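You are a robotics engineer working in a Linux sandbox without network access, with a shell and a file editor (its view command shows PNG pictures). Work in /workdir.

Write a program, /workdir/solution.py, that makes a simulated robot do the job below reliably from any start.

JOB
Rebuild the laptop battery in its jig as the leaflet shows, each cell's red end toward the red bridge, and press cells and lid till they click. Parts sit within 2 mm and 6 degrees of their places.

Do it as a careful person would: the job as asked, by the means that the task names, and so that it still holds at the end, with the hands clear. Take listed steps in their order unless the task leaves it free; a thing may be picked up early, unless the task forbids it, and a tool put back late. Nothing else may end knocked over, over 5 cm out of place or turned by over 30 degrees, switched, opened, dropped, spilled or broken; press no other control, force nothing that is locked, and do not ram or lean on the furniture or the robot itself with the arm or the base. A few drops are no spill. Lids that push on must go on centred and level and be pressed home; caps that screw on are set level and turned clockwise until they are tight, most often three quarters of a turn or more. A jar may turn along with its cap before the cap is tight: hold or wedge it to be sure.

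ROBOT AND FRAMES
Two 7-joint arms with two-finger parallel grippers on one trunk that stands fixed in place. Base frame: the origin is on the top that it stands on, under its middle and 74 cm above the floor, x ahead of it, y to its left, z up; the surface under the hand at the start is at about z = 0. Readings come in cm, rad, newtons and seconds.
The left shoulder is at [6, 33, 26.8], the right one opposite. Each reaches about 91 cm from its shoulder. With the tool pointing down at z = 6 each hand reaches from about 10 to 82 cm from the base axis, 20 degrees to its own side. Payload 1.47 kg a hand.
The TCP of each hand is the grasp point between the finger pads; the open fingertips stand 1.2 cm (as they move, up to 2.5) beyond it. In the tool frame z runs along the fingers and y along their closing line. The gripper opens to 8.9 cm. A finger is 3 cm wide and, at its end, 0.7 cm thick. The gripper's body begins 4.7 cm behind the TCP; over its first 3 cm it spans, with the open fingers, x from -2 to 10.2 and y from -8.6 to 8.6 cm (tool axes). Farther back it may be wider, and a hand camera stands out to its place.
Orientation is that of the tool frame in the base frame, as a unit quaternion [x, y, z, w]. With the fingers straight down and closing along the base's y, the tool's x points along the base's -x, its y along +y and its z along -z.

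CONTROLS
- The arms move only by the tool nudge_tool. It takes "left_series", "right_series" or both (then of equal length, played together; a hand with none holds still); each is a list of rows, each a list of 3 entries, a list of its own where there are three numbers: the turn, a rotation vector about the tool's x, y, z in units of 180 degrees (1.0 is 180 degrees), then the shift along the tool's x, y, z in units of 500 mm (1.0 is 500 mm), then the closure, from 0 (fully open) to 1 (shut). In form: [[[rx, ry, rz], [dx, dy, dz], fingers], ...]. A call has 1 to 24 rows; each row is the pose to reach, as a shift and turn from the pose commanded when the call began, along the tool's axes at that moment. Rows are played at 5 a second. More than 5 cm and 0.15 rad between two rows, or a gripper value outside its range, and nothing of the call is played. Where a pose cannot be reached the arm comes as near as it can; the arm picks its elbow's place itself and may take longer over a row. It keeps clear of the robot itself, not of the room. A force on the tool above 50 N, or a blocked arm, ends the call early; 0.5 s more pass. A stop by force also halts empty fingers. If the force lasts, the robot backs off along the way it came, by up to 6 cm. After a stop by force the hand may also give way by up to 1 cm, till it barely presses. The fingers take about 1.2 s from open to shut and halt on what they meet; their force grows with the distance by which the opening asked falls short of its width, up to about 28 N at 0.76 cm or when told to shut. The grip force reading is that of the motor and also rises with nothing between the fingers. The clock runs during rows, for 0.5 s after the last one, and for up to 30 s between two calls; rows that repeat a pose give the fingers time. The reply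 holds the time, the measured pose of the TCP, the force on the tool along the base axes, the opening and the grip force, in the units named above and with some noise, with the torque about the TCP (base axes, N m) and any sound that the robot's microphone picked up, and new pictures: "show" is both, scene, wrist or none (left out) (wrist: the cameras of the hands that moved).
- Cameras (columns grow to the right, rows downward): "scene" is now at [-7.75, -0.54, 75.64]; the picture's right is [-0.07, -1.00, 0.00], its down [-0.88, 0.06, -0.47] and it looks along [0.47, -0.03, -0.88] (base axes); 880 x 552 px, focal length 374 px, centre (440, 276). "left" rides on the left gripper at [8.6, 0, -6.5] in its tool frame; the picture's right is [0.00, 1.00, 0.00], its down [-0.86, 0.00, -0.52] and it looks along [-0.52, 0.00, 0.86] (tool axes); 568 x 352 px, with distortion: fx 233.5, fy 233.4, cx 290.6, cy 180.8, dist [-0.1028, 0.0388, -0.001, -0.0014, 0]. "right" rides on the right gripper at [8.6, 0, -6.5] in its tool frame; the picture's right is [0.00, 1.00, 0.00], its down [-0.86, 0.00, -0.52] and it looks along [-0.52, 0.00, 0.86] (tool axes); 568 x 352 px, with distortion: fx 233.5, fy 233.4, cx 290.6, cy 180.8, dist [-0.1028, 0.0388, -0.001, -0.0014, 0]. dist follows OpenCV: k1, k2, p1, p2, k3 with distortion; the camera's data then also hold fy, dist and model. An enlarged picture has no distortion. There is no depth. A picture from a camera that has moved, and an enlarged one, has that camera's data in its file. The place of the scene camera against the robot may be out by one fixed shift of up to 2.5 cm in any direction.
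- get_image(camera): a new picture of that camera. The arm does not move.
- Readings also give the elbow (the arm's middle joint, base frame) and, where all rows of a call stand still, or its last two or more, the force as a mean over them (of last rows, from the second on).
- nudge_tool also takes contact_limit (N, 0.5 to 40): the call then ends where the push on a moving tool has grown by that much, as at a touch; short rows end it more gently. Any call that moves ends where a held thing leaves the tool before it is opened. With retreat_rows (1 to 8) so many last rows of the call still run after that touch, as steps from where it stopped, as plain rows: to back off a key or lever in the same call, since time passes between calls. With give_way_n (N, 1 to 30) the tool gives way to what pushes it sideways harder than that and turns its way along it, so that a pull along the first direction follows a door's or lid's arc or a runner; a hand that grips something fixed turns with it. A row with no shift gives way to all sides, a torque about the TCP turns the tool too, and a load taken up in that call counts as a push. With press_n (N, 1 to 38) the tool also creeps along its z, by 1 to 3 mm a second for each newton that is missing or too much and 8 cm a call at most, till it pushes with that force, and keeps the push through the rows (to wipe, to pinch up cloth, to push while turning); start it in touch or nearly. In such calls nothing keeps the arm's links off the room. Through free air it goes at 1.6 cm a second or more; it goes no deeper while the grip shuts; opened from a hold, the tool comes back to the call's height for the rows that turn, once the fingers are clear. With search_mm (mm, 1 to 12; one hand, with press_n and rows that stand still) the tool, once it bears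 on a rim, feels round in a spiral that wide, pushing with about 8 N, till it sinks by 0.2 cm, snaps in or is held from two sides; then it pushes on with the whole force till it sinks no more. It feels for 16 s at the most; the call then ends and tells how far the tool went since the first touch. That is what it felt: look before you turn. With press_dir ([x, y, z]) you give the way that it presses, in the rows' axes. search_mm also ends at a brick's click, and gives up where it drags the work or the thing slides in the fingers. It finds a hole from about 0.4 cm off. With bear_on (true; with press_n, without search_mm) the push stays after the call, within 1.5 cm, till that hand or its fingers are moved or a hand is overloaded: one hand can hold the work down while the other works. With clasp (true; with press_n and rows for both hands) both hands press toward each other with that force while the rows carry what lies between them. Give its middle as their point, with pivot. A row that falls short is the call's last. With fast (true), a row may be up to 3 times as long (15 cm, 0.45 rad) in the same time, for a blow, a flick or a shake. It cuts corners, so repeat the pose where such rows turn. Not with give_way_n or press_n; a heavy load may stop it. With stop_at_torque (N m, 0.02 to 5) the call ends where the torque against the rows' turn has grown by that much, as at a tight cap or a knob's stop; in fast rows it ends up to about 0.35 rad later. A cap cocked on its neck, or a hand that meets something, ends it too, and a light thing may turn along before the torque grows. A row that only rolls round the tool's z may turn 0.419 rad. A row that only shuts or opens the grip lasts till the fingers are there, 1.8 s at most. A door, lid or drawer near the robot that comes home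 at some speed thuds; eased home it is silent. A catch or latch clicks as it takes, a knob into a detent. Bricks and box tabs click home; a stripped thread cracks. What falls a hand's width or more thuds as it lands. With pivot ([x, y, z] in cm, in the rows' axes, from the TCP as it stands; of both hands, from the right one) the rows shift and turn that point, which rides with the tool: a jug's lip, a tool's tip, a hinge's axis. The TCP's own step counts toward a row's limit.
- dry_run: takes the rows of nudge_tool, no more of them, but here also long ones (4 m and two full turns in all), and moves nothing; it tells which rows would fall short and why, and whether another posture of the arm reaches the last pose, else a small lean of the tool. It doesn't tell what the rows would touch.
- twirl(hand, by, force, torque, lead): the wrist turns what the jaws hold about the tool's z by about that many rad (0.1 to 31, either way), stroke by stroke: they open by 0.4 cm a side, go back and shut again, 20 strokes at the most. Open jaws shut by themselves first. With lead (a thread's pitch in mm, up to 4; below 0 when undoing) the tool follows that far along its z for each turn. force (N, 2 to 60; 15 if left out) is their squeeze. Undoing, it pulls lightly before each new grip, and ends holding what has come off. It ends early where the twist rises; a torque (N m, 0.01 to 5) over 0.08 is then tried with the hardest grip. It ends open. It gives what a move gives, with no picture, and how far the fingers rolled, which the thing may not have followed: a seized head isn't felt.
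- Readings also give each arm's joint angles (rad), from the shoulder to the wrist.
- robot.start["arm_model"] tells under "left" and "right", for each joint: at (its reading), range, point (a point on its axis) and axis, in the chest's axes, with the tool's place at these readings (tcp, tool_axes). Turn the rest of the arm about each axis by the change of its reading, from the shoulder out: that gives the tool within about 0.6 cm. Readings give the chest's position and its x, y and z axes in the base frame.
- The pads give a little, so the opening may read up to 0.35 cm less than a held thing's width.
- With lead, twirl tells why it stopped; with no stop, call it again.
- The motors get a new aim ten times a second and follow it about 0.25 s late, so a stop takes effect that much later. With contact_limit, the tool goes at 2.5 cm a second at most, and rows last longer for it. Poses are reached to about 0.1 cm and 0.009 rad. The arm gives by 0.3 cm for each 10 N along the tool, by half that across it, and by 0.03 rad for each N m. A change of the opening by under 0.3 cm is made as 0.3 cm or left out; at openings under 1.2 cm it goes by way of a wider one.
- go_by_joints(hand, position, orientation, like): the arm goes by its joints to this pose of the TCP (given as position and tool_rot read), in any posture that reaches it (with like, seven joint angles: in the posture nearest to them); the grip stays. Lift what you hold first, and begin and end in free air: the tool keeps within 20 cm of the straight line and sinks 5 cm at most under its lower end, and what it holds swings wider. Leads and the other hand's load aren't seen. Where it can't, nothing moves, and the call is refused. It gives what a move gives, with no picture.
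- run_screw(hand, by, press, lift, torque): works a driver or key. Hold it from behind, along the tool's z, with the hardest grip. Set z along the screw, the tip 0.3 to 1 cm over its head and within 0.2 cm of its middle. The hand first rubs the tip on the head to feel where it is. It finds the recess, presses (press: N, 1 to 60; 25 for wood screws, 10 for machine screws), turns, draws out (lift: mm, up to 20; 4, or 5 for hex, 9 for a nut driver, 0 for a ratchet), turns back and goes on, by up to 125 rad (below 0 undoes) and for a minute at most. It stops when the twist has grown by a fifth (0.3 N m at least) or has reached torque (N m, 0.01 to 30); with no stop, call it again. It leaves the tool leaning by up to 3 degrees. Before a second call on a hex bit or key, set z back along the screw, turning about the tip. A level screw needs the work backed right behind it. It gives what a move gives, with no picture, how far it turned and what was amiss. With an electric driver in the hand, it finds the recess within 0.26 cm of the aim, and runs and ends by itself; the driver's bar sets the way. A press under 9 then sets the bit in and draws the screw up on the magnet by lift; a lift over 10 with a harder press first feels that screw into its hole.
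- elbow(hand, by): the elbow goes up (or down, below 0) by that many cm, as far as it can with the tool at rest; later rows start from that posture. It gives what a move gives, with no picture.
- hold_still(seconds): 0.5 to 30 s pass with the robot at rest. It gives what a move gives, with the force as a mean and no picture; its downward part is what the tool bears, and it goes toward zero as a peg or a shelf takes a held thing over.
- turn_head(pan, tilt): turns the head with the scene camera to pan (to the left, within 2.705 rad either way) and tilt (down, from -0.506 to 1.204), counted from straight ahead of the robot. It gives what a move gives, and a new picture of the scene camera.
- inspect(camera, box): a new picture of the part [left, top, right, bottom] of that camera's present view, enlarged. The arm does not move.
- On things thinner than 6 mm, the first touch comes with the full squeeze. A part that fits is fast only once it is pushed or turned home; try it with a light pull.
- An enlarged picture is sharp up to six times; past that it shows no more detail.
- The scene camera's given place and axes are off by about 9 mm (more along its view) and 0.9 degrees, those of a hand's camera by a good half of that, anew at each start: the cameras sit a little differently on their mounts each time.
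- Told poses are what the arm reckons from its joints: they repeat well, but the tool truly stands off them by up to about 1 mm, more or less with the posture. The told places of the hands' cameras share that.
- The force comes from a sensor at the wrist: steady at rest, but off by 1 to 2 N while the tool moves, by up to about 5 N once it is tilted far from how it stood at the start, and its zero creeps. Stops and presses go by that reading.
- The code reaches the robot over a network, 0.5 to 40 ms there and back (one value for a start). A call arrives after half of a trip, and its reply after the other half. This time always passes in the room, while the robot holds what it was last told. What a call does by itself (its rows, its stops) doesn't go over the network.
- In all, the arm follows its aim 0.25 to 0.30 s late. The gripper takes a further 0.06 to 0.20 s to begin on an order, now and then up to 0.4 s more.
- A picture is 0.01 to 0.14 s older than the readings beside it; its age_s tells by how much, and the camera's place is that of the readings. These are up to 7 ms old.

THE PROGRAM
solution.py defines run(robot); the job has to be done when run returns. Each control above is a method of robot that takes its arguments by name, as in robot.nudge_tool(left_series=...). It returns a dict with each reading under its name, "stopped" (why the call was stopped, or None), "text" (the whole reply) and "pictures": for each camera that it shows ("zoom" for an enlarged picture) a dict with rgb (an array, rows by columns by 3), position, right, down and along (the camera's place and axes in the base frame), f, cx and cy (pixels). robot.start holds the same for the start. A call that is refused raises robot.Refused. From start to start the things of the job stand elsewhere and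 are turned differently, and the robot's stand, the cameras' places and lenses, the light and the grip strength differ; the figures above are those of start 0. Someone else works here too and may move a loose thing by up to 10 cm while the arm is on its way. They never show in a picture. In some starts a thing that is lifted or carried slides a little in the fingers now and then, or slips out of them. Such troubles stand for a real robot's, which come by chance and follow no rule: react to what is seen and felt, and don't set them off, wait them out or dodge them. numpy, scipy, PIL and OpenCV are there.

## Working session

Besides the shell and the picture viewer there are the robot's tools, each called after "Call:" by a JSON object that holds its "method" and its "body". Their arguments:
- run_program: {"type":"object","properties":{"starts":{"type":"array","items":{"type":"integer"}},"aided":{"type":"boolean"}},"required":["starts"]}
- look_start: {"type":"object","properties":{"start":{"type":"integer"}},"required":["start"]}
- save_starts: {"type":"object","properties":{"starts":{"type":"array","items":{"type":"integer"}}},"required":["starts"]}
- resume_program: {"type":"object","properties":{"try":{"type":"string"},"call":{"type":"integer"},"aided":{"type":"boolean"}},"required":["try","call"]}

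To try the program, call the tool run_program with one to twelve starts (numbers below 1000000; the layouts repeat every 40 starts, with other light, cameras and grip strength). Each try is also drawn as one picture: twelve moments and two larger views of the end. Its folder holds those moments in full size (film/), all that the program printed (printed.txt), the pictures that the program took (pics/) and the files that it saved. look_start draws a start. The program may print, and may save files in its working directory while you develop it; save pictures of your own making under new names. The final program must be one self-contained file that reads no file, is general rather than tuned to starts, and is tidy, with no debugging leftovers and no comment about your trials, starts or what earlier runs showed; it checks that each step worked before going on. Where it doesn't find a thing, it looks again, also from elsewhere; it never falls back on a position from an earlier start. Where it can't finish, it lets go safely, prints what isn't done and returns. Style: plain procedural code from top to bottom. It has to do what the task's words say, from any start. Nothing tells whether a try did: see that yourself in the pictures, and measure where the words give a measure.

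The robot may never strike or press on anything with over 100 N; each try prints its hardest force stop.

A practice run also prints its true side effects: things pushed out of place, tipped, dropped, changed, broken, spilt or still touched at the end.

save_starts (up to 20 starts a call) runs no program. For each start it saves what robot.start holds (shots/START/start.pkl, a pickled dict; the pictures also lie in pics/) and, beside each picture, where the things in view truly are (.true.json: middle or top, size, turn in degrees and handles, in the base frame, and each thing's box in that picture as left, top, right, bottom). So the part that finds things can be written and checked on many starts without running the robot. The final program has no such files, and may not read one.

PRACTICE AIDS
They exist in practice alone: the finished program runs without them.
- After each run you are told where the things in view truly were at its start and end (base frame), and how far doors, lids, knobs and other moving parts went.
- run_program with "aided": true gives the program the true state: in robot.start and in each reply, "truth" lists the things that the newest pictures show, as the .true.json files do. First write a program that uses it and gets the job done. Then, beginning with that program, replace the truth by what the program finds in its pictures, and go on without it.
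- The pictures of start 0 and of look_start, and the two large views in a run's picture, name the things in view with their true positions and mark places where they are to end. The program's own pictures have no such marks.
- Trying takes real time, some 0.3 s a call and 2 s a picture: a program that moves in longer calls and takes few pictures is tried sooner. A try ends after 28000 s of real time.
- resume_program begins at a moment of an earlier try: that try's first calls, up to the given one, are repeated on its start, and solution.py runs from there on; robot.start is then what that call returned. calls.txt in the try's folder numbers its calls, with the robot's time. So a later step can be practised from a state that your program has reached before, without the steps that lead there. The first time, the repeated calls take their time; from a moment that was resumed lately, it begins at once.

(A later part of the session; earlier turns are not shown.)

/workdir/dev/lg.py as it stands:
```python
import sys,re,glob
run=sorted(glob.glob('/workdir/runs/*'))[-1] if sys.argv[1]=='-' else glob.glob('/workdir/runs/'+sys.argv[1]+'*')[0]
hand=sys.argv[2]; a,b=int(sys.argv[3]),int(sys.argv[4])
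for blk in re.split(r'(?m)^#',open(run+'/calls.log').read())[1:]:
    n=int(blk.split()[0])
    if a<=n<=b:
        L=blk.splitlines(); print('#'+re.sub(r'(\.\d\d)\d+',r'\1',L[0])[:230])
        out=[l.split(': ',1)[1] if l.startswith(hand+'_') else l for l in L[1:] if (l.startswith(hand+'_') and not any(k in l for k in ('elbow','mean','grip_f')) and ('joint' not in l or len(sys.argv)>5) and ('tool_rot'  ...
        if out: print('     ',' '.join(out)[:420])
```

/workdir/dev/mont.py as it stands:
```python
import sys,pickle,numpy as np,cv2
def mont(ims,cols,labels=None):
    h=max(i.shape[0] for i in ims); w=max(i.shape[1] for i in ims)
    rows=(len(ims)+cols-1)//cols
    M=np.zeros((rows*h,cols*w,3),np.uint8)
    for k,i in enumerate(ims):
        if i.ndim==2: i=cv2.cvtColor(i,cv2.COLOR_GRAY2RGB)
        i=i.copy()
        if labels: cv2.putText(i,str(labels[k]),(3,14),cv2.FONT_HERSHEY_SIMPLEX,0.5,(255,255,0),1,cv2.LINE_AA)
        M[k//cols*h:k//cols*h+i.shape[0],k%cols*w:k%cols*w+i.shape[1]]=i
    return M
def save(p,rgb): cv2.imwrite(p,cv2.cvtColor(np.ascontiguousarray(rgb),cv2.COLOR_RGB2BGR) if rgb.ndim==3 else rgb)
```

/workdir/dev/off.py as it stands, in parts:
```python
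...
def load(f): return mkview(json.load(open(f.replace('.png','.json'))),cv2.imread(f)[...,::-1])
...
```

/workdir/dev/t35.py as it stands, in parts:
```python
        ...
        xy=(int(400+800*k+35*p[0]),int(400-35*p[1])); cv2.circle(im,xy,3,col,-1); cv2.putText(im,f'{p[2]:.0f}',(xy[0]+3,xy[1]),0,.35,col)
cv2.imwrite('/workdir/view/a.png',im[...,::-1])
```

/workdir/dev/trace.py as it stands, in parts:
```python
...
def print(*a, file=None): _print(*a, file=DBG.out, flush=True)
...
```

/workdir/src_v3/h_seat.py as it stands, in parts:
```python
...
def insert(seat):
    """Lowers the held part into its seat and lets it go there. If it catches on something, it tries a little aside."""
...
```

```bash
cd /workdir && cat runs/027_start107/trace.txt | cut -c1-170 | head -75;  awk '/^#/{n=$1" "$2} /leant|out of reach|blocked/{print n, $0}' runs/027*/calls.log | cut -c1-330
```

```text
== checkpoint 8_388 at call 388
#388 t=604 STEP 8 cell
#391 go_by_joints REFUSED it found no way there; nothing moved [ 0.593 -0.353  0.351  2.588  0.119  1.115  1.044] [ 0.331 -0.772  0.637  2.842  0.26   1.495  2.71 ]
#396 t=618 spot cell [0.99]
#400 t=626 match cell [12.52 25.92  0.82 88.24 -0.07 -0.  ] 0.95
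#400 t=626 hold left cost 11.5 free width 1.8 lean 30 bite [1.3  0.78] held [ -1.49   0.     3.3  180.   -30.   180.  ]
#403 t=631 refine [-0.   -0.    0.02 -0.   -0.01 -0.01] [0.94, 0.93]
#406 t=638 grasp True gap 1.8 [-0.05  0.04  0.02  0.14  0.02 -0.14]
#408 t=641 put down
#413 t=650   let go at [  -8.48  -12.98    2.68 -122.34    0.07    0.38]
#420 t=660 spot cell [0.97]
#422 t=664 match cell [ 17.94  -1.88   0.78 147.33  -0.4    0.  ] 0.93
#422 t=664 hold right cost 3.2 fit width 1.8 lean 0 bite [2.7 0.6] held [  0.    0.    1.9 180.    0.  180. ]
#425 t=669 refine [-0.01 -0.02  0.02 -0.   -0.01 -0.  ] [0.85, 0.85]
#428 t=676 grasp True gap 1.8 [-0.04  0.03  0.06  0.01 -0.05  0.07]
#437 t=692   jig [ 30.77 -10.12   0.04 -90.2    0.03  -0.01] [0.44, 0.32] [-0.05 -0.08 -0.03  0.06  0.06 -0.2 ]
#437 t=692   held moved [ 0.04 -0.01  0.03  0.    0.27  0.22] [0.73]
#442 t=695   jig [ 30.76 -10.15   0.03 -90.14   0.01  -0.  ] [0.45, 0.38] [-0.1   0.    0.01 -0.02  0.02 -0.01]
#442 t=695   held moved [ 0.01 -0.02 -0.    0.    0.14  0.07] [0.75]
#447 t=699   jig [ 30.79 -10.16   0.02 -90.12   0.02  -0.01] [0.46, 0.4] [-0.1  -0.03  0.01  0.    0.02 -0.04]
#447 t=699   held moved [ 0.01  0.   -0.01  0.   -0.05 -0.08] [0.77]
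#452 t=702   jig [ 30.79 -10.17   0.01 -90.12   0.02  -0.01] [0.45, 0.37] [-0.11 -0.03  0.02 -0.01  0.02 -0.03]
#452 t=702   held moved [-0.02  0.01  0.02  0.   -0.19  0.15] [0.77]
#457 t=705   jig [ 30.8  -10.15  -0.01 -90.12   0.02  -0.01] [0.44, 0.34] [-0.06 -0.1   0.01 -0.01  0.03 -0.29]
#457 t=705   held moved [-0.03  0.01  0.04  0.   -0.32  0.12] [0.74]
#462 t=708   jig [ 30.79 -10.2   -0.01 -90.08   0.01  -0.  ] [0.44, 0.38] [-0.09 -0.04  0.01 -0.04  0.   -0.01]
#462 t=708   held moved [ 0.04 -0.   -0.05 -0.    0.58  0.08] [0.78]
#467 t=712   jig [ 30.78 -10.19  -0.02 -90.1    0.01  -0.  ] [0.44, 0.33] [-0.08 -0.1   0.    0.01  0.04 -0.36]
#467 t=712   held moved [-0.06 -0.    0.08  0.01 -1.01 -0.16] [0.76]
#472 t=715   jig [ 30.79 -10.24  -0.03 -90.09   0.01  -0.  ] [0.44, 0.37] [-0.12 -0.06  0.01 -0.05 -0.01  0.  ]
#472 t=715   held moved [ 0.06 -0.01 -0.08 -0.01  1.03  0.01] [0.76]
#475 t=718 TROUBLE the cell does not go in
fit_part: the cell does not go in
#475 t=718 put down
#482 t=733   let go at [ -7.1  -10.49   0.97  26.98   0.19   0.12]
#487 t=738 check jig [ 29.79  -9.61   0.   -90.17   0.     0.  ]
#492 t=745 TROUBLE the jig is not where it was
#492 t=745   jig [ 29.79  -9.61   0.   -90.17   0.     0.  ] [0.23, 0.14] [-0.01  0.48 -0.02 -0.02  0.04  2.28]
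fit_part: the jig is not where it was
#496 t=752 check jig [ 29.79  -9.61   0.   -90.17   0.     0.  ]
#501 t=760 TROUBLE the jig is not where it was
#501 t=760   jig [ 29.79  -9.61   0.   -90.17   0.     0.  ] [0.14, 0.27] [ 0.01  0.54 -0.06 -0.04  0.14  2.12]
fit_part: the jig is not where it was
#505 t=767 check jig [ 29.79  -9.61   0.   -90.17   0.     0.  ]
#510 t=774 TROUBLE the jig is not where it was
#510 t=774   jig [ 29.79  -9.61   0.   -90.17   0.     0.  ] [0.12, 0.23] [ 0.07  0.55 -0.06 -0.04  0.14  2.08]
fit_part: the jig is not where it was
#514 t=781 check jig [ 29.79  -9.61   0.   -90.17   0.     0.  ]
#519 t=788 TROUBLE the jig is not where it was
#519 t=788   jig [ 29.79  -9.61   0.   -90.17   0.     0.  ] [0.13, 0.24] [ 0.05  0.56 -0.05 -0.03  0.1   2.16]
fit_part: the jig is not where it was
#523 t=795 check jig [ 29.79  -9.61   0.   -90.17   0.     0.  ]
#528 t=803 TROUBLE the jig is not where it was
#528 t=803   jig [ 29.79  -9.61   0.   -90.17   0.     0.  ] [0.12, 0.12] [-0.02  0.48 -0.02 -0.01  0.03  2.35]
fit_part: the jig is not where it was
#532 t=810 check jig [ 29.79  -9.61   0.   -90.17   0.     0.  ]
#537 t=818 TROUBLE the jig is not where it was
#537 t=818   jig [ 29.79  -9.61   0.   -90.17   0.     0.  ] [0.13, 0.25] [ 0.07  0.57 -0.06 -0.04  0.13  2.13]
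fit_part: the jig is not where it was
#541 t=825 check jig [ 29.79  -9.61   0.   -90.17   0.     0.  ]
#546 t=832 TROUBLE the jig is not where it was
#546 t=832   jig [ 29.79  -9.61   0.   -90.17   0.     0.  ] [0.13, 0.24] [ 0.05  0.58 -0.05 -0.03  0.1   2.06]
fit_part: the jig is not where it was
#550 t=839 check jig [ 29.79  -9.61   0.   -90.17   0.     0.  ]
#555 t=846   jig [ 29.79  -9.61   0.   -90.17   0.     0.  ] [0.13, 0.51] [ 0.49  0.88 -0.02 -0.01  0.02 -0.2 ]
#555 t=846   seated [0. 0. 0. 0. 0. 0.] [0.08, 0.15, 0.1, 0.0] out
#559 t=855 spot cell [0.98]
#561 t=857 match cell [ 20.33  -3.21   0.93 -62.91   0.36   0.  ] 0.99
#561 t=857 hold right cost 3.4 fit width 1.8 lean 0 bite [2.7 0.6] held [  0.    0.    1.9 180.    0.  180. ]
#564 t=862 refine [ 0.    0.02 -0.05  0.01  0.   -0.03] [0.83, 0.84]
#567 t=870 grasp True gap 1.76 [ 0.02 -0.   -0.04  0.35  0.03 -0.26]
#574 t=881 TROUBLE the jig is not where it was
#574 t=881   jig [ 29.79  -9.61   0.   -90.17   0.     0.  ] [0.32, 0.25] [ 0.06  0.59 -0.07 -0.04  0.15  1.88]
fit_part: the jig is not where it was
#574 t=881 put down
```

View /workdir/runs/027_start107/film.png

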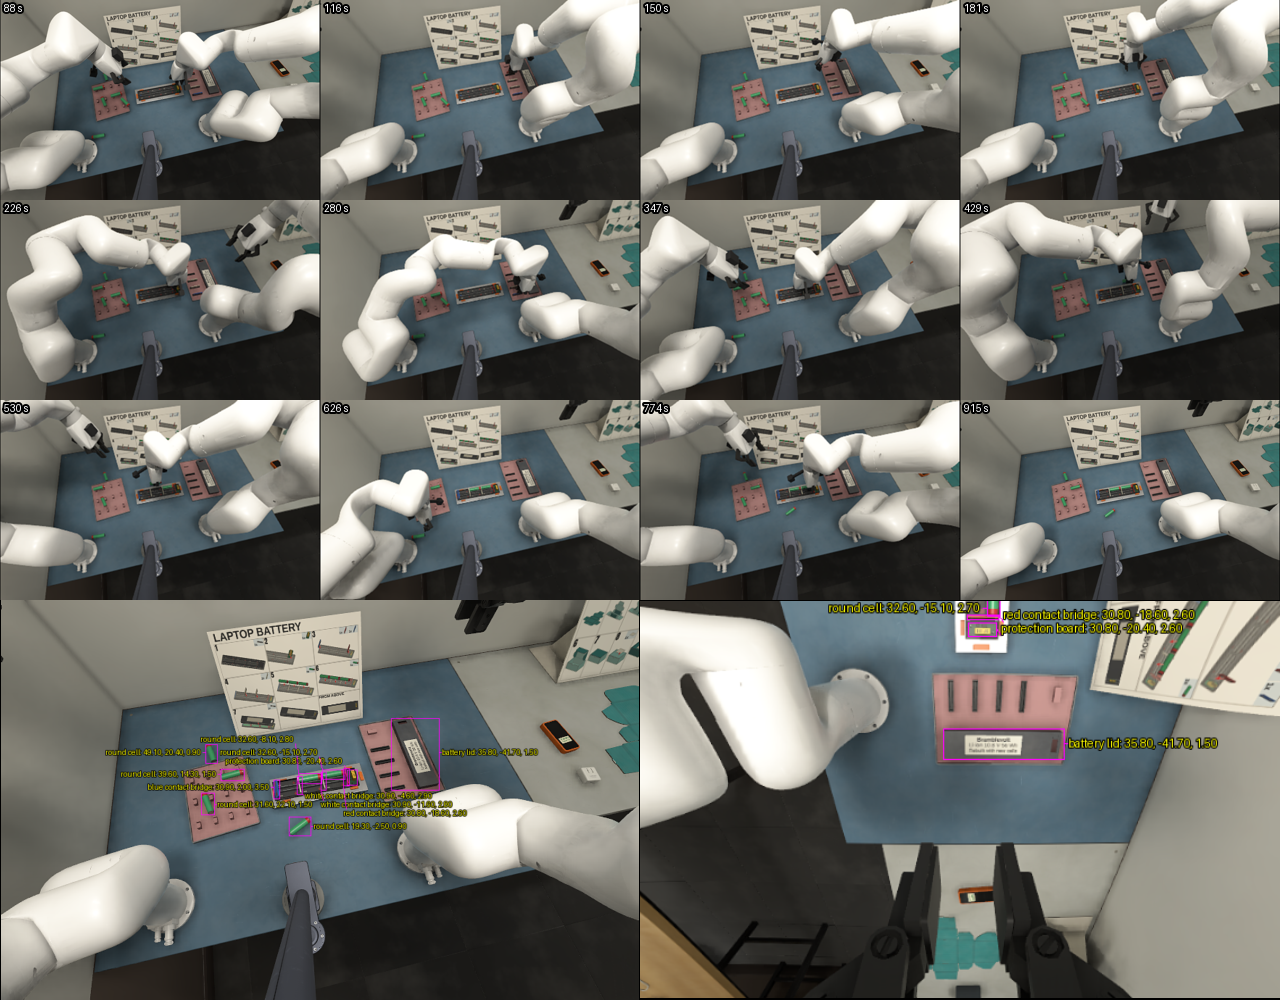

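```bash
cd /workdir && ls runs/027_start107/pics | head -12; ls runs/026_start107/pics | grep -E "^(3[2-6])" | head -20; python3 dev/lg.py 027_start107 left 405 415 j | cut -c1-260; python3 dev/lg.py 026_start107 left 413 415 j | cut -c1-260
```

```text
438_zoom.json
438_zoom.png
447_zoom.json
447_zoom.png
452_zoom.json
452_zoom.png
455_zoom.json
455_zoom.png
461_zoom.json
461_zoom.png
473_zoom.json
473_zoom.png
320_zoom.json
320_zoom.png
321_zoom.json
321_zoom.png
329_zoom.json
329_zoom.png
330_zoom.json
330_zoom.png
335_zoom.json
335_zoom.png
338_zoom.json
338_zoom.png
341_zoom.json
341_zoom.png
347_zoom.json
347_zoom.png
355_zoom.json
355_zoom.png
365_zoom.json
365_zoom.png
#405 nudge_tool {'left_series': array([ 0.   ,  0.   ,  0.   , -0.   ,  0.   ,  3.5  ,  0.71]), 'contact_limit': 3}
      [12.48, 23.03, 2.93] [-0.673, 0.692, 0.18, 0.187] [0.0, -0.6, -0.2] [0.12, -0.03, -0.01] 2.48 [0.675, -0.405, 0.728, 3.049, 0.141, 0.918, -0.421]
#406 nudge_tool {'left_series': array([0., 0., 0., 0., 0., 0., 1.])}
      [12.48, 23.02, 2.93] [-0.673, 0.692, 0.18, 0.187] [0.2, -0.6, -0.1] [0.12, -0.01, 0.01] 1.8 [0.675, -0.405, 0.728, 3.049, 0.141, 0.918, -0.422]
#407 nudge_tool {'left_series': array([ 0.   ,  0.   ,  0.   , -1.00, -0.   , -1.73,  1.   ])}
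      [12.43, 23.02, 4.97] [-0.673, 0.693, 0.18, 0.186] [0.8, -0.3, -1.4] [0.04, 0.0, -0.03] 1.8 [0.733, -0.527, 0.681, 3.042, 0.178, 1.042, -0.469]
#408 go_by_joints {'hand': 'left', 'position': [12.43, 22.97, 10.99], 'like': [0.42, -1.05, 0.99, 2.94, 0.47, 1.48, -0.88], 'orientation': [-0.67, 0.69, 0.18, 0.18]}
      [12.58, 22.89, 11.03] [-0.67, 0.696, 0.175, 0.19] [4.5, -2.4, -1.7] [-0.04, -0.19, -0.24] 1.84 [0.433, -1.066, 0.995, 2.946, 0.475, 1.478, -0.89]
#409 inspect {'camera': 'scene', 'box': [0, 58, 743, 525]}
#410 go_by_joints {'hand': 'left', 'position': [16.64, 17.75, 17.60], 'like': [0.30, -0.92, 0.69, 2.75, 0.33, 1.46, -0.89], 'orientation': [0.72, -0.67, -0.13, -0.09]}
      [16.59, 17.75, 17.59] [0.718, -0.676, -0.132, -0.097] [-0.2, -0.4, -0.8] [0.11, -0.04, -0.01] 1.8 [0.297, -0.927, 0.703, 2.751, 0.337, 1.473, -0.899]
#411 go_by_joints {'hand': 'left', 'position': [17.30, 6.04, 19.11], 'like': [0.53, -0.32, 0.49, 2.41, 0.25, 1.37, -0.22], 'orientation': [0.83, -0.52, -0.17, -0.02]}
      [17.33, 6.06, 19.12] [0.834, -0.524, -0.175, -0.022] [0.3, -0.7, -0.8] [0.11, 0.01, 0.0] 1.8 [0.543, -0.328, 0.49, 2.414, 0.26, 1.372, -0.234]
#412 go_by_joints {'hand': 'left', 'position': [20.32, -3.28, 10.98], 'like': [0.77, 0.26, 0.29, 2.07, 0.18, 1.27, 0.43], 'orientation': [0.92, -0.26, -0.24, -0.07]}
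      [20.28, -3.27, 10.95] [0.928, -0.267, -0.25, -0.07] [0.4, -0.8, -0.5] [0.11, 0.0, -0.01] 1.8 [0.78, 0.269, 0.291, 2.075, 0.187, 1.276, 0.424]
#413 nudge_tool {'left_series': array([-0.   , -0.   , -0.   ,  3.25,  0.00,  5.62 ,  1.   ]), 'contact_limit': 4}
      [20.31, -3.29, 4.77] [0.928, -0.267, -0.249, -0.07] [0.3, -0.8, -0.6] [0.13, -0.01, -0.01] 1.8 [0.791, 0.393, 0.284, 2.11, 0.162, 1.119, 0.415] stopped in row 3 (left hand): the force on the tool changed by as much as was asked; the commanded pose now li
#414 nudge_tool {'left_series': array([0.   , 0.   , 0.   , 0.   , 0.   , 0.   , 0.71])}
      [20.31, -3.28, 4.77] [0.928, -0.267, -0.249, -0.07] [0.3, -0.9, -0.1] [0.14, -0.01, -0.02] 2.48 [0.791, 0.393, 0.284, 2.11, 0.162, 1.119, 0.415]
#415 nudge_tool {'left_series': array([-0.   , -0.   , -0.   , -3.12, -0.00, -5.39,  0.71])}
      [20.3, -3.23, 11.02] [0.929, -0.267, -0.248, -0.07] [0.1, -0.6, -0.2] [0.12, -0.01, -0.02] 2.48 [0.771, 0.265, 0.3, 2.077, 0.185, 1.274, 0.426]
#413 nudge_tool {'left_series': array([ 0.   , -0.   ,  0.   ,  3.26,  0.   ,  5.57 ,  1.   ]), 'contact_limit': 4}
      [20.27, -3.3, 6.01] [0.928, -0.266, -0.252, -0.07] [0.3, -0.8, -0.9] [0.12, 0.01, -0.02] 1.8 [0.785, 0.368, 0.29, 2.101, 0.169, 1.155, 0.417] hardest press of base, trunk or arm so far: 49 N stops so far: 1 stopped in row 3 (left hand): the force on the 
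#414 nudge_tool {'left_series': array([0.   , 0.   , 0.   , 0.   , 0.   , 0.   , 0.71])}
      [20.31, -3.31, 6.02] [0.928, -0.266, -0.252, -0.07] [0.1, -0.7, -0.3] [0.11, -0.02, -0.01] 2.48 [0.785, 0.37, 0.288, 2.1, 0.169, 1.155, 0.417] hardest press of base, trunk or arm so far: 49 N stops so far: 1
#415 nudge_tool {'left_series': array([ 0.   , -0.   ,  0.   , -2.52, -0.   , -4.30,  0.71])}
      [20.31, -3.24, 11.05] [0.928, -0.266, -0.251, -0.07] [0.2, -0.7, 0.1] [0.1, -0.03, 0.0] 2.48 [0.77, 0.267, 0.3, 2.073, 0.187, 1.279, 0.426] hardest press of base, trunk or arm so far: 49 N stops so far: 1
```

```bash
cd /workdir && python3 - <<'EOF'
import json,glob,cv2,sys
sys.path.insert(0,'dev')
from mont import *
ims=[];names=[]
for run in ('026_start107','027_start107'):
    for f in sorted(glob.glob(f'runs/{run}/pics/*_zoom.json')):
        d=json.load(open(f)); n=int(f.split('/')[-1].split('_')[0])
        if d['position'][2]>70 and d['f']<460 and 380<n<520 and len(ims)<6:
            im=cv2.imread(f.replace('.json','.png'))[...,::-1]; h,w=im.shape[:2]
            ims.append(cv2.resize(im[int(h*.25):int(h*.7),int(w*.25):int(w*.8)],None,fx=1.7,fy=1.7,interpolation=cv2.INTER_CUBIC)); names.append(run+' '+str(n))
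print(names); save('view/a.png',mont(ims,2,names))
EOF
grep -n "" runs/027_start107/calls.txt | sed -n '1,3p;386,392p' | cut -c1-160
```

```text
['026_start107 460', '027_start107 461']
1:1 0.1 s inspect
2:2 2.0 s go_by_joints
3:3 5.1 s go_by_joints
386:386 604.3 s nudge_tool
387:387 604.4 s inspect
388:388 604.4 s inspect
389:389 608.0 s go_by_joints
390:390 608.8 s nudge_tool
391:391 611.7 s go_by_joints
392:392 612.6 s go_by_joints
```

View /workdir/view/a.png

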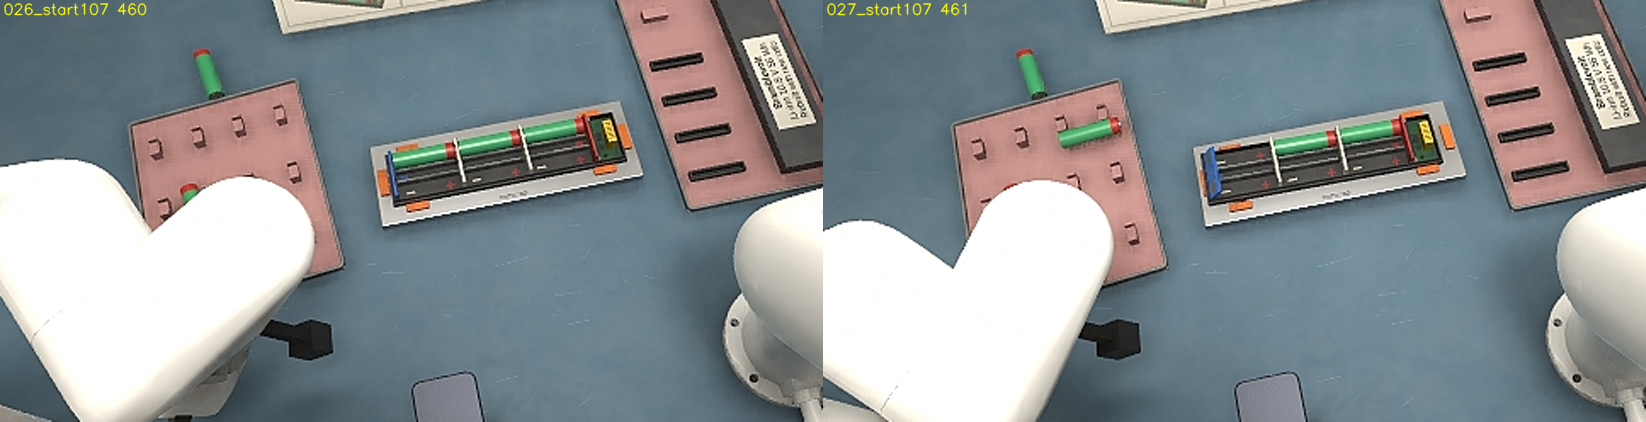

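```bash
cd /workdir && ls && wc -l src/*.py && cat dev/build.sh && cat dev/b.sh
```

```text
__pycache__
dev
pics
runs
shots
solution.py
src
src_v1
src_v2
src_v3
start0
view
   77 src/a_geo.py
   82 src/b_parts.py
  256 src/c_arm.py
  121 src/d_see.py
  149 src/e_look.py
  216 src/f_bench.py
  265 src/g_take.py
  177 src/h_seat.py
 1343 total
#!/bin/bash
# build.sh [experiment file]
cd /workdir; cat src/*.py > solution.py
if [ -n "$1" ]; then cat dev/debug.py "$@" >> solution.py; fi
python3 -m py_compile solution.py
#!/bin/bash
# b.sh [checkpoint]: traced build
cd /workdir; cat src/*.py dev/debug.py dev/trace.py > solution.py; echo "RESUME='$1'" >> solution.py; python3 -m py_compile solution.py && python3 -m pyflakes solution.py 2>/dev/null | grep -v redefinition | head
```

```bash
cd /workdir && cat src/a_geo.py src/b_parts.py src/c_arm.py
```

```text
"""Rebuilds the laptop battery in its jig: board, four bridges, six cells, lid.

Lengths are in cm and poses are 4 x 4 matrices in the robot's base frame.
The jig's x runs along the shell toward the red end and its y toward the far row.
"""
from contextlib import suppress
from itertools import islice, permutations, product
from types import SimpleNamespace as Record

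import cv2
import numpy as np
from numpy.linalg import inv, norm
from scipy.spatial import ConvexHull
from scipy.spatial.transform import Rotation

now = Record()  # what is known of the robot and the bench at present


class Trouble(Exception):
    """A step did not work."""


# ---------------------------------------------------------------- geometry

def frame(place=(0, 0, 0), axes=np.eye(3)):
    pose = np.eye(4)
    pose[:3, :3], pose[:3, 3] = axes, place
    return pose


def shift(x, y, z):
    return frame((x, y, z))


def turn(axis, degrees):
    return frame(axes=Rotation.from_euler(axis, degrees, degrees=True).as_matrix())


def twist(step):
    """The pose for six numbers: a shift and a rotation vector."""
    return frame(step[:3], Rotation.from_rotvec(step[3:]).as_matrix())


def between(start, end):
    """The six numbers that lead from one pose to another, in the axes of the first."""
    step = inv(start) @ end
    return np.r_[step[:3, 3], Rotation.from_matrix(step[:3, :3]).as_rotvec()]


def put(pose, points):
    return np.asarray(points, float) @ pose[:3, :3].T + pose[:3, 3]


def unit(vectors):
    return vectors / np.maximum(norm(vectors, axis=-1, keepdims=True), 1e-9)


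def heading(vector):
    return np.degrees(np.arctan2(vector[1], vector[0]))


def box(xs, ys, zs):
    return np.array(list(product(xs, ys, zs)), float)


def rod(radius, xs):
    around = np.linspace(0, 2 * np.pi, 32, endpoint=False)
    return np.array([(x, radius * np.cos(a), radius * np.sin(a)) for x in xs for a in around])


def solid(corners, margin=.04):
    """A convex body as the planes that bound it."""
    return np.unique(ConvexHull(corners).equations.round(4), axis=0) - (0, 0, 0, margin)


DOWN = turn('y', 180)

# ---------------------------------------------------------------- the things
# A shape is a list of convex pieces (colour, corners) about the thing's middle, turned as it sits in the jig.
# Its first piece is the one to look for. A 'plain' piece has edges of no sure colour, an 'unseen' one only hides others.

ROWS = (1.75, -1.75)
MARKS = ([('pink', box((x - a, x + a), (y - b, y + b), (1.59, 1.6)))
          for x in (7.7, .7, -6.3) for y in ROWS for a, b in ((.46, .11), (.11, .46))]
         + [('white', box((x - .46, x + .46), (y - .11, y + .11), (1.59, 1.6))) for x in (3.5, -3.5, -10.5) for y in ROWS])
CLAMPS = ([('orange', box((x - 1.18, x + 1.18), (y - .4, y + .4), (1.4, 1.8))) for x in (-10, 10) for y in (-3.44, 3.44)]
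          + [('orange', box((x - .5, x + .5), (-1.49, 1.49), (1.4, 1.8))) for x in (-13.04, 13.04)])
WALLS = ([box((-12.3, 12.3), (y, 1.04 * y), (1.6, 2.6)) for y in (-2.7, 2.7)]
         + [box((x, 1.01 * x), (-2.8, 2.8), (1.6, 2.6)) for x in (-12.2, 12.2)]
         + [box((-12.5, 12.5), (y, 1.07 * y), (1.4, 2)) for y in (-2.8, 2.8)]
         + [box((x, 1.016 * x), (-3, 3), (1.4, 2)) for x in (-12.3, 12.3)]
         + [box((-12.2, 8.9), (y, 1.6 * y), (1.6, 2.45)) for y in (-.5, .5)])
PLATE = box((-14, 14), (-4.8, 4.8), (0, 1.4))
JIG = Record(shape=MARKS + CLAMPS)


def faces(use, closing, middle, width, span, heights, lowest=None, tilts=None):
    """Two faces to grip, across the thing's x, y or z, with points spread over them.

    use: 'fit' puts the thing in, with the fingertips above lowest so that they clear the shell;
    'pass' leaves the other hand room to take it; 'free' only gets it out of a tight place.
    tilts: the least and the greatest angle between the fingers and the thing's upright.
    """
    axes = shift(*middle) @ {'x': turn('z', 90), 'y': np.eye(4), 'z': turn('x', 90)}[closing]
    points = put(axes, box(np.arange(-span, span + .01, .1), [0], np.arange(heights[0], heights[1] + .01, .1)))
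    tilts = tilts or {'fit': (0, 45), 'pass': (90, 180), 'free': (0, 180)}[use]
    return Record(use=use, axes=axes, width=width, points=points, lowest=lowest, tilts=tilts)


def bridge(name, colour):
    top = box((-.1, .1), (-2.65, 2.65), (.89, .9))
    pads = [box((x, 1.1 * x), (y - .55, y + .55), (-.58, .5)) for x in (-.2, .2) for y in ROWS]
    return Record(
        name=name, shape=[(colour, np.r_[box((-.2, .2), (-2.65, 2.65), (-.9, .6)), top])] + [('plain', piece) for piece in [top] + pads],
        grips=[faces('fit', 'x', (0, 0, 0), .4, 2.6, (-.9, .6), -.15), faces('pass', 'y', (0, 0, 0), 5.3, .2, (-.9, .9)),
               faces('free', 'z', (0, 0, 0), 1.8, .1, (-2.6, 2.6)), faces('free', 'x', (0, 0, 0), .4, 2.6, (-.9, .6))],
        rests=[0, 90], twins=[turn('z', 0), turn('z', 180)], slack=(1, 1, 1, .1, .1, .3),
        hover=1.5, drop=.7, clicks=False, presses=[(0, 0, .9)])


# rests: the ways it may lie, as turns about its y; twins: turns that leave it the same; slack: how far
# a first guess of its pose may be out; hover: the height over its seat at which it is sighted;
# drop: the height from which it finds its seat by itself; presses: where it is pushed home.
BOARD = Record(
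    name='board',
    shape=[('yellow', box((-.15, .75), (-1.3, 1.3), (-.765, .925))),
           ('green', np.r_[box((-1.06, 1.06), (-2.3, 2.3), (-.925, -.765)), box((-.9, .9), (-2.46, 2.46), (-.925, -.765))])],
    grips=[faces('fit', 'x', (.3, 0, 0), .9, 1.3, (-.7, .9), .1), faces('fit', 'y', (.3, 0, 0), 2.6, .4, (-.7, .9), .1),
           faces('pass', 'y', (0, 0, -.85), 4.9, .9, (0, 0)), faces('free', 'x', (0, 0, -.85), 2.1, 2.3, (0, 0)),
           faces('free', 'z', (.3, 0, 0), 1.85, .4, (-1.3, 1.3))],
    rests=range(0, 360, 45), twins=[np.eye(4)], slack=(1, 1, 1, .5, .5, .5),
    hover=1.4, drop=.4, clicks=False, presses=[(.3, 0, .925)])
RED, BLUE, WHITE = bridge('red bridge', 'red'), bridge('blue bridge', 'blue'), bridge('white bridge', 'cream')
BRIDGES = (RED, BLUE, WHITE)
HOLDER = ('unseen', box((-.55, .55), (-2.95, 2.95), (-1, -.15)))
CELL = Record(
    name='cell', shape=[('red', rod(.9, (2.26, 3.08))), ('green', rod(.9, (-3.24, 2.26)))],
    grips=[faces('fit', 'y', (0, 0, 0), 1.8, 3.2, (0, 0), -.6), faces('free', 'x', (0, 0, 0), 6.5, .6, (-.5, .5), tilts=(0, 0))]
    + [faces('free', 'y', (x, 0, 0), 1.8, .8, (0, 0), tilts=(0, 45)) for x in (-2.35, 2.35)],
    rests=[0], twins=[turn('x', angle) for angle in range(0, 360, 15)], slack=(1, 1, 1, .001, .3, .3),
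    hover=2.2, drop=1.1, clicks=True, presses=[(0, 0, .9)])
LID = Record(
    name='lid', shape=[('white', box((-8, 4), (-2.1, 2.1), (.84, .85))), ('grey', box((-12.5, 12.5), (-3, 3), (-.85, .85)))],
    grips=[faces('fit', 'y', (0, 0, 0), 6, 4, (-.8, .8), -.4)],
    rests=[0], twins=[np.eye(4)], slack=(1, 1, 1, .1, .1, .2),
    hover=2.2, drop=.4, clicks=True, presses=[(0, 0, .85), (8.5, 0, .85), (-9.5, 0, .85)])

# The leaflet's order, and each seat in the jig's frame.
STEPS = ([(BOARD, shift(10.9, 0, 2.55)), (RED, shift(9.1, 0, 2.55)), (BLUE, shift(-11.9, 0, 2.55))]
         + [(WHITE, shift(x, 0, 2.55)) for x in (2.1, -4.9)]
         + [(CELL, shift(x, y, 2.55)) for y in ROWS for x in (5.6, -1.4, -8.4)]
         + [(LID, shift(0, 0, 2.85))])


def bounds(part, margin=0):
    corners = np.vstack([corners for _, corners in part.shape])
    return box(*zip(corners.min(0) - margin, corners.max(0) + margin))


# ---------------------------------------------------------------- the arms

SIDE = {'left': 1, 'right': -1}
OTHER = {'left': 'right', 'right': 'left'}
UPPER, FORE, WRIST = np.array([[5.25, 0, 29.3], [-7.75, 0, 34.25], [-7.6, 0, 24.68]])
FLIP = np.diag([-1., -1, 1])
LOWEST, HIGHEST = np.array([[-2.8, -1.8, -2.8, .5, -2.8, .05, -2.75], [2.8, 1.8, 2.8, 3, 2.8, 2.8, 2.75]])
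RAISED, PARKED = np.array([0, -.6, 0, 2.3, 0, 1.45]), np.array([0, -.64, 0, 1.78, 0, 2, -1.57])
STRIDE = np.array([.9] * 6 + [3])
OPEN = 8.9
# Balls that cover an arm: link, x, outward y and z in the link's axes, radius.
BALLS = np.array([
    (0, 0, 0, -8, 5), (0, 0, 2, 0, 5), (1, 0, -8, 0, 5), (1, 0, -8, 8, 5), (1, 0, -7, 14, 5), (1, 0, 0, 16, 5),
    (2, 0, 0, 22, 5.5), (2, 5.25, -2, 29.3, 5.5), (3, 0, 8.5, 0, 6), (3, -4.25, 8, 5.7, 6), (3, -7.75, 6, 9.7, 6),
    (3, -7.75, 0, 14.7, 5.5), (4, 0, 0, -11.5, 5), (4, 0, -6, -6.5, 4.5), (4, 0, -6, 0, 4.5), (5, 0, 0, 0, 4.5),
    (5, -7.6, 0, -3.5, 4.5), (5, -7.6, 0, 2.5, 4.5), (6, 0, 0, -14, 4.5), (6, 0, 2.3, -8.5, 3.7),
    (6, 0, -2.3, -8.5, 3.7), (6, 8.6, 0, -7.5, 2.8), (6, 6.5, 0, -12, 2.5)])
# The head's post and the arms' stands, with the distance that the robot keeps from them.
POSTS = np.array([(0, 0, z, 5.2) for z in range(0, 75, 4)] + [(6, y, z, 8.2) for y in (-33, 33) for z in range(0, 16, 3)])


def call(control, **arguments):
    reply = getattr(now.robot, control)(**arguments)
    now.readings.update(reply)
    now.clicked |= any(line.startswith('heard') and ('snap' in line or 'click' in line) for line in reply['text'].splitlines())
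    return reply


def succeeds(action, *arguments):
    try:
        action(*arguments)
        return True
    except (Trouble, now.robot.Refused) as trouble:
        print(f'{action.__name__}: {trouble}')
        return False


def tool(hand):
    return frame(now.readings[hand + '_position'], Rotation.from_quat(now.readings[hand + '_tool_rot']).as_matrix())


def joints(hand):
    return np.array(now.readings[hand + '_joint angles'], float)


def gap(hand):
    return now.readings[hand + '_finger_gap']


def tip(opening):
    """How far the fingertips stand beyond the TCP."""
    return np.sqrt(5.5 ** 2 - (opening / 2 - .9) ** 2) - 3


def spins(axis, angles):
    return Rotation.from_rotvec(np.outer(angles, np.eye(3)['xyz'.index(axis)])).as_matrix()


def links(hand, q):
    """Axes and origins of the seven links for many postures. The last link is the tool."""
    axes, total = [], np.eye(3)
    for index, angles in enumerate(np.atleast_2d(q).T):
        total = total @ (spins('y', angles) if index % 2 else spins('z', -SIDE[hand] * angles))
        axes.append(total)
    axes[6] = axes[6] @ FLIP
    shoulder = np.tile([6, 33 * SIDE[hand], 26.8], (len(total), 1))
    elbow = shoulder + axes[2] @ UPPER
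    wrist = elbow + axes[3] @ FORE
    return np.stack(axes, 1), np.stack([shoulder] * 3 + [elbow, wrist, wrist, wrist + axes[5] @ WRIST], 1)


def postures(hand, pose):
    """Joint angles that reach a pose, one set for each of many angles of the last joint."""
    q7 = np.arange(LOWEST[6] + .01, HIGHEST[6], .03)
    sixth = pose[:3, :3] @ FLIP @ spins('z', -q7)
    span = pose[:3, 3] - sixth @ WRIST - (6, 33 * SIDE[hand], 26.8)
    found = []
    with np.errstate(invalid='ignore', divide='ignore'):
        bend = np.arccos(((span ** 2).sum(1) - UPPER @ UPPER - FORE @ FORE) / (2 * norm(UPPER) * norm(FORE)))
        q4 = np.nan_to_num(bend + np.arctan2(UPPER[0], UPPER[2]) - np.arctan2(FORE[0], FORE[2]))
        local = spins('y', -q4) @ UPPER + FORE
        across, along = (span * sixth[:, :, 0]).sum(1), (span * sixth[:, :, 2]).sum(1)
        for branch, sign in product((1, -1), (1, -1)):
            angle = np.arctan2(across, along) + branch * np.arccos(local[:, 2] / np.hypot(across, along))
            z = np.sin(angle)[:, None] * sixth[:, :, 0] + np.cos(angle)[:, None] * sixth[:, :, 2]
            x = (span - local[:, 2:] * z) / local[:, :1]
            fourth = np.stack([x, np.cross(z, x), z], -1)
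            third, rest = fourth @ spins('y', -q4), fourth.transpose(0, 2, 1) @ sixth
            found.append(np.c_[np.arctan2(sign * third[:, 1, 2], sign * third[:, 0, 2]), sign * np.arccos(third[:, 2, 2]),
                               np.arctan2(sign * third[:, 2, 1], -sign * third[:, 2, 0]), q4,
                               np.arctan2(-rest[:, 0, 1], rest[:, 1, 1]), np.arctan2(-rest[:, 2, 0], rest[:, 2, 2]), q7])
        q = np.vstack(found) * np.resize([-SIDE[hand], 1], 7)
        return q[((q > LOWEST) & (q < HIGHEST)).all(1)]


def balls(hand, q, opening):
    """Centres and radii of the balls that cover the arm, the fingers and what they hold."""
    table = np.r_[BALLS * (1, 1, SIDE[hand], 1, 1),
                  [(6, 0, side * (opening / 2 + 2), -3.5, 2.2) for side in (1, -1)],
                  [(6, side * now.load[hand], 0, 1, 2 if now.load[hand] else 0) for side in (1, -1)],
                  [(6, 0, side * opening / 2, tip(opening) - 1.4, 1.4) for side in (1, -1)]]
    axes, origins = links(hand, q)
    link = table[:, 0].astype(int)
    return origins[:, link] + np.einsum('nbij,bj->nbi', axes[:, link], table[:, 1:4]), table[:, 4]


def clearance(hand, q, opening, low=False, other=None):
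    """The least distance of the arm from the room, the other arm and what lies on the bench.

    With low, the fingers are free to go down among the things; other is a posture that the other arm will take first.
    """
    centres, radii = balls(hand, q, opening)
    others, other_radii = balls(OTHER[hand], joints(OTHER[hand]) if other is None else other, gap(OTHER[hand]))
    fixed = np.r_[POSTS, np.c_[others[0], other_radii + 1.5]]
    apart = norm(centres[:, 8:, None] - fixed[:, :3], axis=3) - fixed[:, 3]
    x, y, z = np.moveaxis(centres, -1, 0)
    foot, right, left = now.leaflet
    room = np.min([now.wall - y, now.back - x, z - (2 if low else 3),
                   np.max([.93 * (foot + .4 * z - x), right - y, y - left, z - 27], 0)], 0)
    room[:, 8:] = np.minimum(room[:, 8:], apart.min(2))
    room[:, 15:] = np.minimum(room[:, 15:], (norm(centres[:, 15:, None] - centres[:, None, :6], axis=3) - radii[:6]).min(2))
    return (room - radii)[:, :-4 if low else None].min(1)


def best_posture(hand, pose, opening=None, low=False, other=None, like=None):
    """The easiest posture for a pose and how awkward it is; infinitely so if there is none."""
    q = postures(hand, pose)
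    if not len(q):
        return None, np.inf
    near_limit = np.maximum(.3 - np.minimum(q - LOWEST, HIGHEST - q), 0)
    cost = q ** 2 @ (.3, 0, 1, 0, 1, 0, 0) + 15 * (near_limit ** 2).sum(1) + .05 * ((q - joints(hand)) ** 2).sum(1)
    if like is not None:
        cost = 4 * ((q - like) ** 2).sum(1)
    best = np.argsort(cost)[:50]
    room = clearance(hand, q[best], opening or gap(hand), low, other)
    cost = cost[best] + np.where(room < 0, np.inf, .3 * np.maximum(3 - room, 0) ** 2)
    return q[best[cost.argmin()]], cost.min()


def room_after(hand, posture, pose, opening):
    """The arm's clearance after a straight move from a posture to a pose."""
    q = postures(hand, pose)
    return clearance(hand, q[norm(q - posture, axis=1).argmin()], opening, True, PARKED)[0] if len(q) else -np.inf


def is_clear(hand, start, end, needed):
    return clearance(hand, np.linspace(start, end, 25), gap(hand)).min() > needed


def exits(hand, q, needed, detours):
    """Some postures that are reached straight from one: itself, ever higher ones, then some off to the side."""
    raised = np.r_[RAISED, q[6]]
    vias = [q + share * (raised - q) for share in (0, .3, .6, 1)]
    vias += [np.clip(q + .6 * (raised - q) + swerve, LOWEST + .1, HIGHEST - .1)
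             for swerve in np.random.default_rng(0).normal(size=(detours, 7)) * .4]
    return list(islice((via for via in vias if is_clear(hand, q, via, needed)), 10))


def routes(hand, goal):
    """Clear ways to a posture, in short legs, the shortest first."""
    start = joints(hand)
    for margin, detours in ((2.5, 0), (1, 0), (1, 200)):
        needed = min(margin, clearance(hand, [start, goal], gap(hand)).min() - .5)
        ways = product([start], exits(hand, start, needed, detours), exits(hand, goal, needed, detours), [goal])
        for way in sorted(ways, key=lambda way: norm(np.diff(way, axis=0), axis=1).sum()):
            if is_clear(hand, way[1], way[2], needed):
                yield np.vstack([np.linspace(a, b, 1 + int(np.ceil((abs(b - a) / STRIDE).max())))[1:] for a, b in zip(way, way[1:])])


def go(hand, q):
    axes, origins = links(hand, q)
    reply = call('go_by_joints', hand=hand, position=origins[0, 6].tolist(), like=q.tolist(),
                 orientation=Rotation.from_matrix(axes[0, 6]).as_quat().tolist())
    now.aimed[hand] = tool(hand) if reply['stopped'] else frame(origins[0, 6], axes[0, 6])
    if reply['stopped']:
        raise Trouble(f'the {hand} arm was {reply["stopped"]}')


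def travel_to_any(hand, choices, opening=None, like=None):
    """A long move by the joints, from free air to free air. The fingers close before it and open after it.

    Of the (pose, penalty) choices it takes the easiest to which there is a clear way.
    """
    goals = [(*best_posture(hand, pose, opening, like=like), penalty) for pose, penalty in choices]
    if opening and opening < gap(hand) - .3:
        grip(hand, opening)
    for goal, cost, _ in sorted(goals, key=lambda goal: goal[1] + goal[2])[:12]:
        for way in islice(routes(hand, goal), 4 if cost < np.inf else 0):
            with suppress(now.robot.Refused):
                for q in way:
                    go(hand, q)
                if opening and opening > gap(hand) + .3:
                    grip(hand, opening)
                return
    raise Trouble(f'the {hand} arm has no clear way')


def travel(hand, pose, opening=None, like=None):
    travel_to_any(hand, [(pose, 0)], opening, like)


def move(hand, pose, opening=None, stride=3., rest=0, **options):
    """A short straight move, in rows of at most stride cm, with the fingers at the given opening."""
    if opening is not None:
        now.closure[hand] = float(np.clip(1 - opening / OPEN, 0, 1))
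    start = now.aimed[hand]
    step = between(start, pose)
    count = int(min(max(norm(step[:3]) / stride, norm(step[3:]) / .13) + 1, 24 - rest))
    parts = np.r_[np.arange(1, count + 1) / count, np.ones(rest)]
    rows = [[(part * step[3:] / np.pi).tolist(), (part * step[:3] / 50).tolist(), now.closure[hand]] for part in parts]
    reply = call('nudge_tool', **{hand + '_series': rows}, **options)
    if reply['stopped']:
        done = between(start, tool(hand))[:3] @ step[:3] / max(step[:3] @ step[:3], 1e-6)
        pose = start @ twist(np.clip(done, 0, 1) * step)
    now.aimed[hand] = pose if norm(between(pose, tool(hand))[:3]) < 1.5 else tool(hand)
    return reply


def grip(hand, opening):
    """Sets the fingers; an opening of 0 squeezes."""
    now.closure[hand] = float(np.clip(1 - opening / OPEN, 0, 1))
    return call('nudge_tool', **{hand + '_series': [[[0, 0, 0], [0, 0, 0], now.closure[hand]]] * 2})


def withdraw(hand, pose):
    """A short move out into free air: straight, or by the joints if the elbow would come too near something."""
    if room_after(hand, joints(hand), pose, gap(hand)) < 1:
        posture, cost = best_posture(hand, pose, low=True, other=PARKED, like=joints(hand))
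        if cost < 5 and succeeds(go, hand, posture):
            return
    move(hand, pose)


def lifted(pose):
    """The pose straight above, in free air."""
    return shift(0, 0, max(11 - pose[2, 3], 0)) @ pose


def rise(hand):
    if tool(hand)[2, 3] < 10.5:
        withdraw(hand, lifted(now.aimed[hand]))


def park(hand):
    """Takes the arm up, out of the other's way and out of the head camera's view."""
    pose = shift(28, 33 * SIDE[hand], 50) @ turn('z', 90 * SIDE[hand]) @ DOWN
    now.watching = False
    if norm(between(pose, tool(hand))) > .5:
        rise(hand)
        travel(hand, pose)


def park_both():
    for hand in SIDE:
        park(hand)
```

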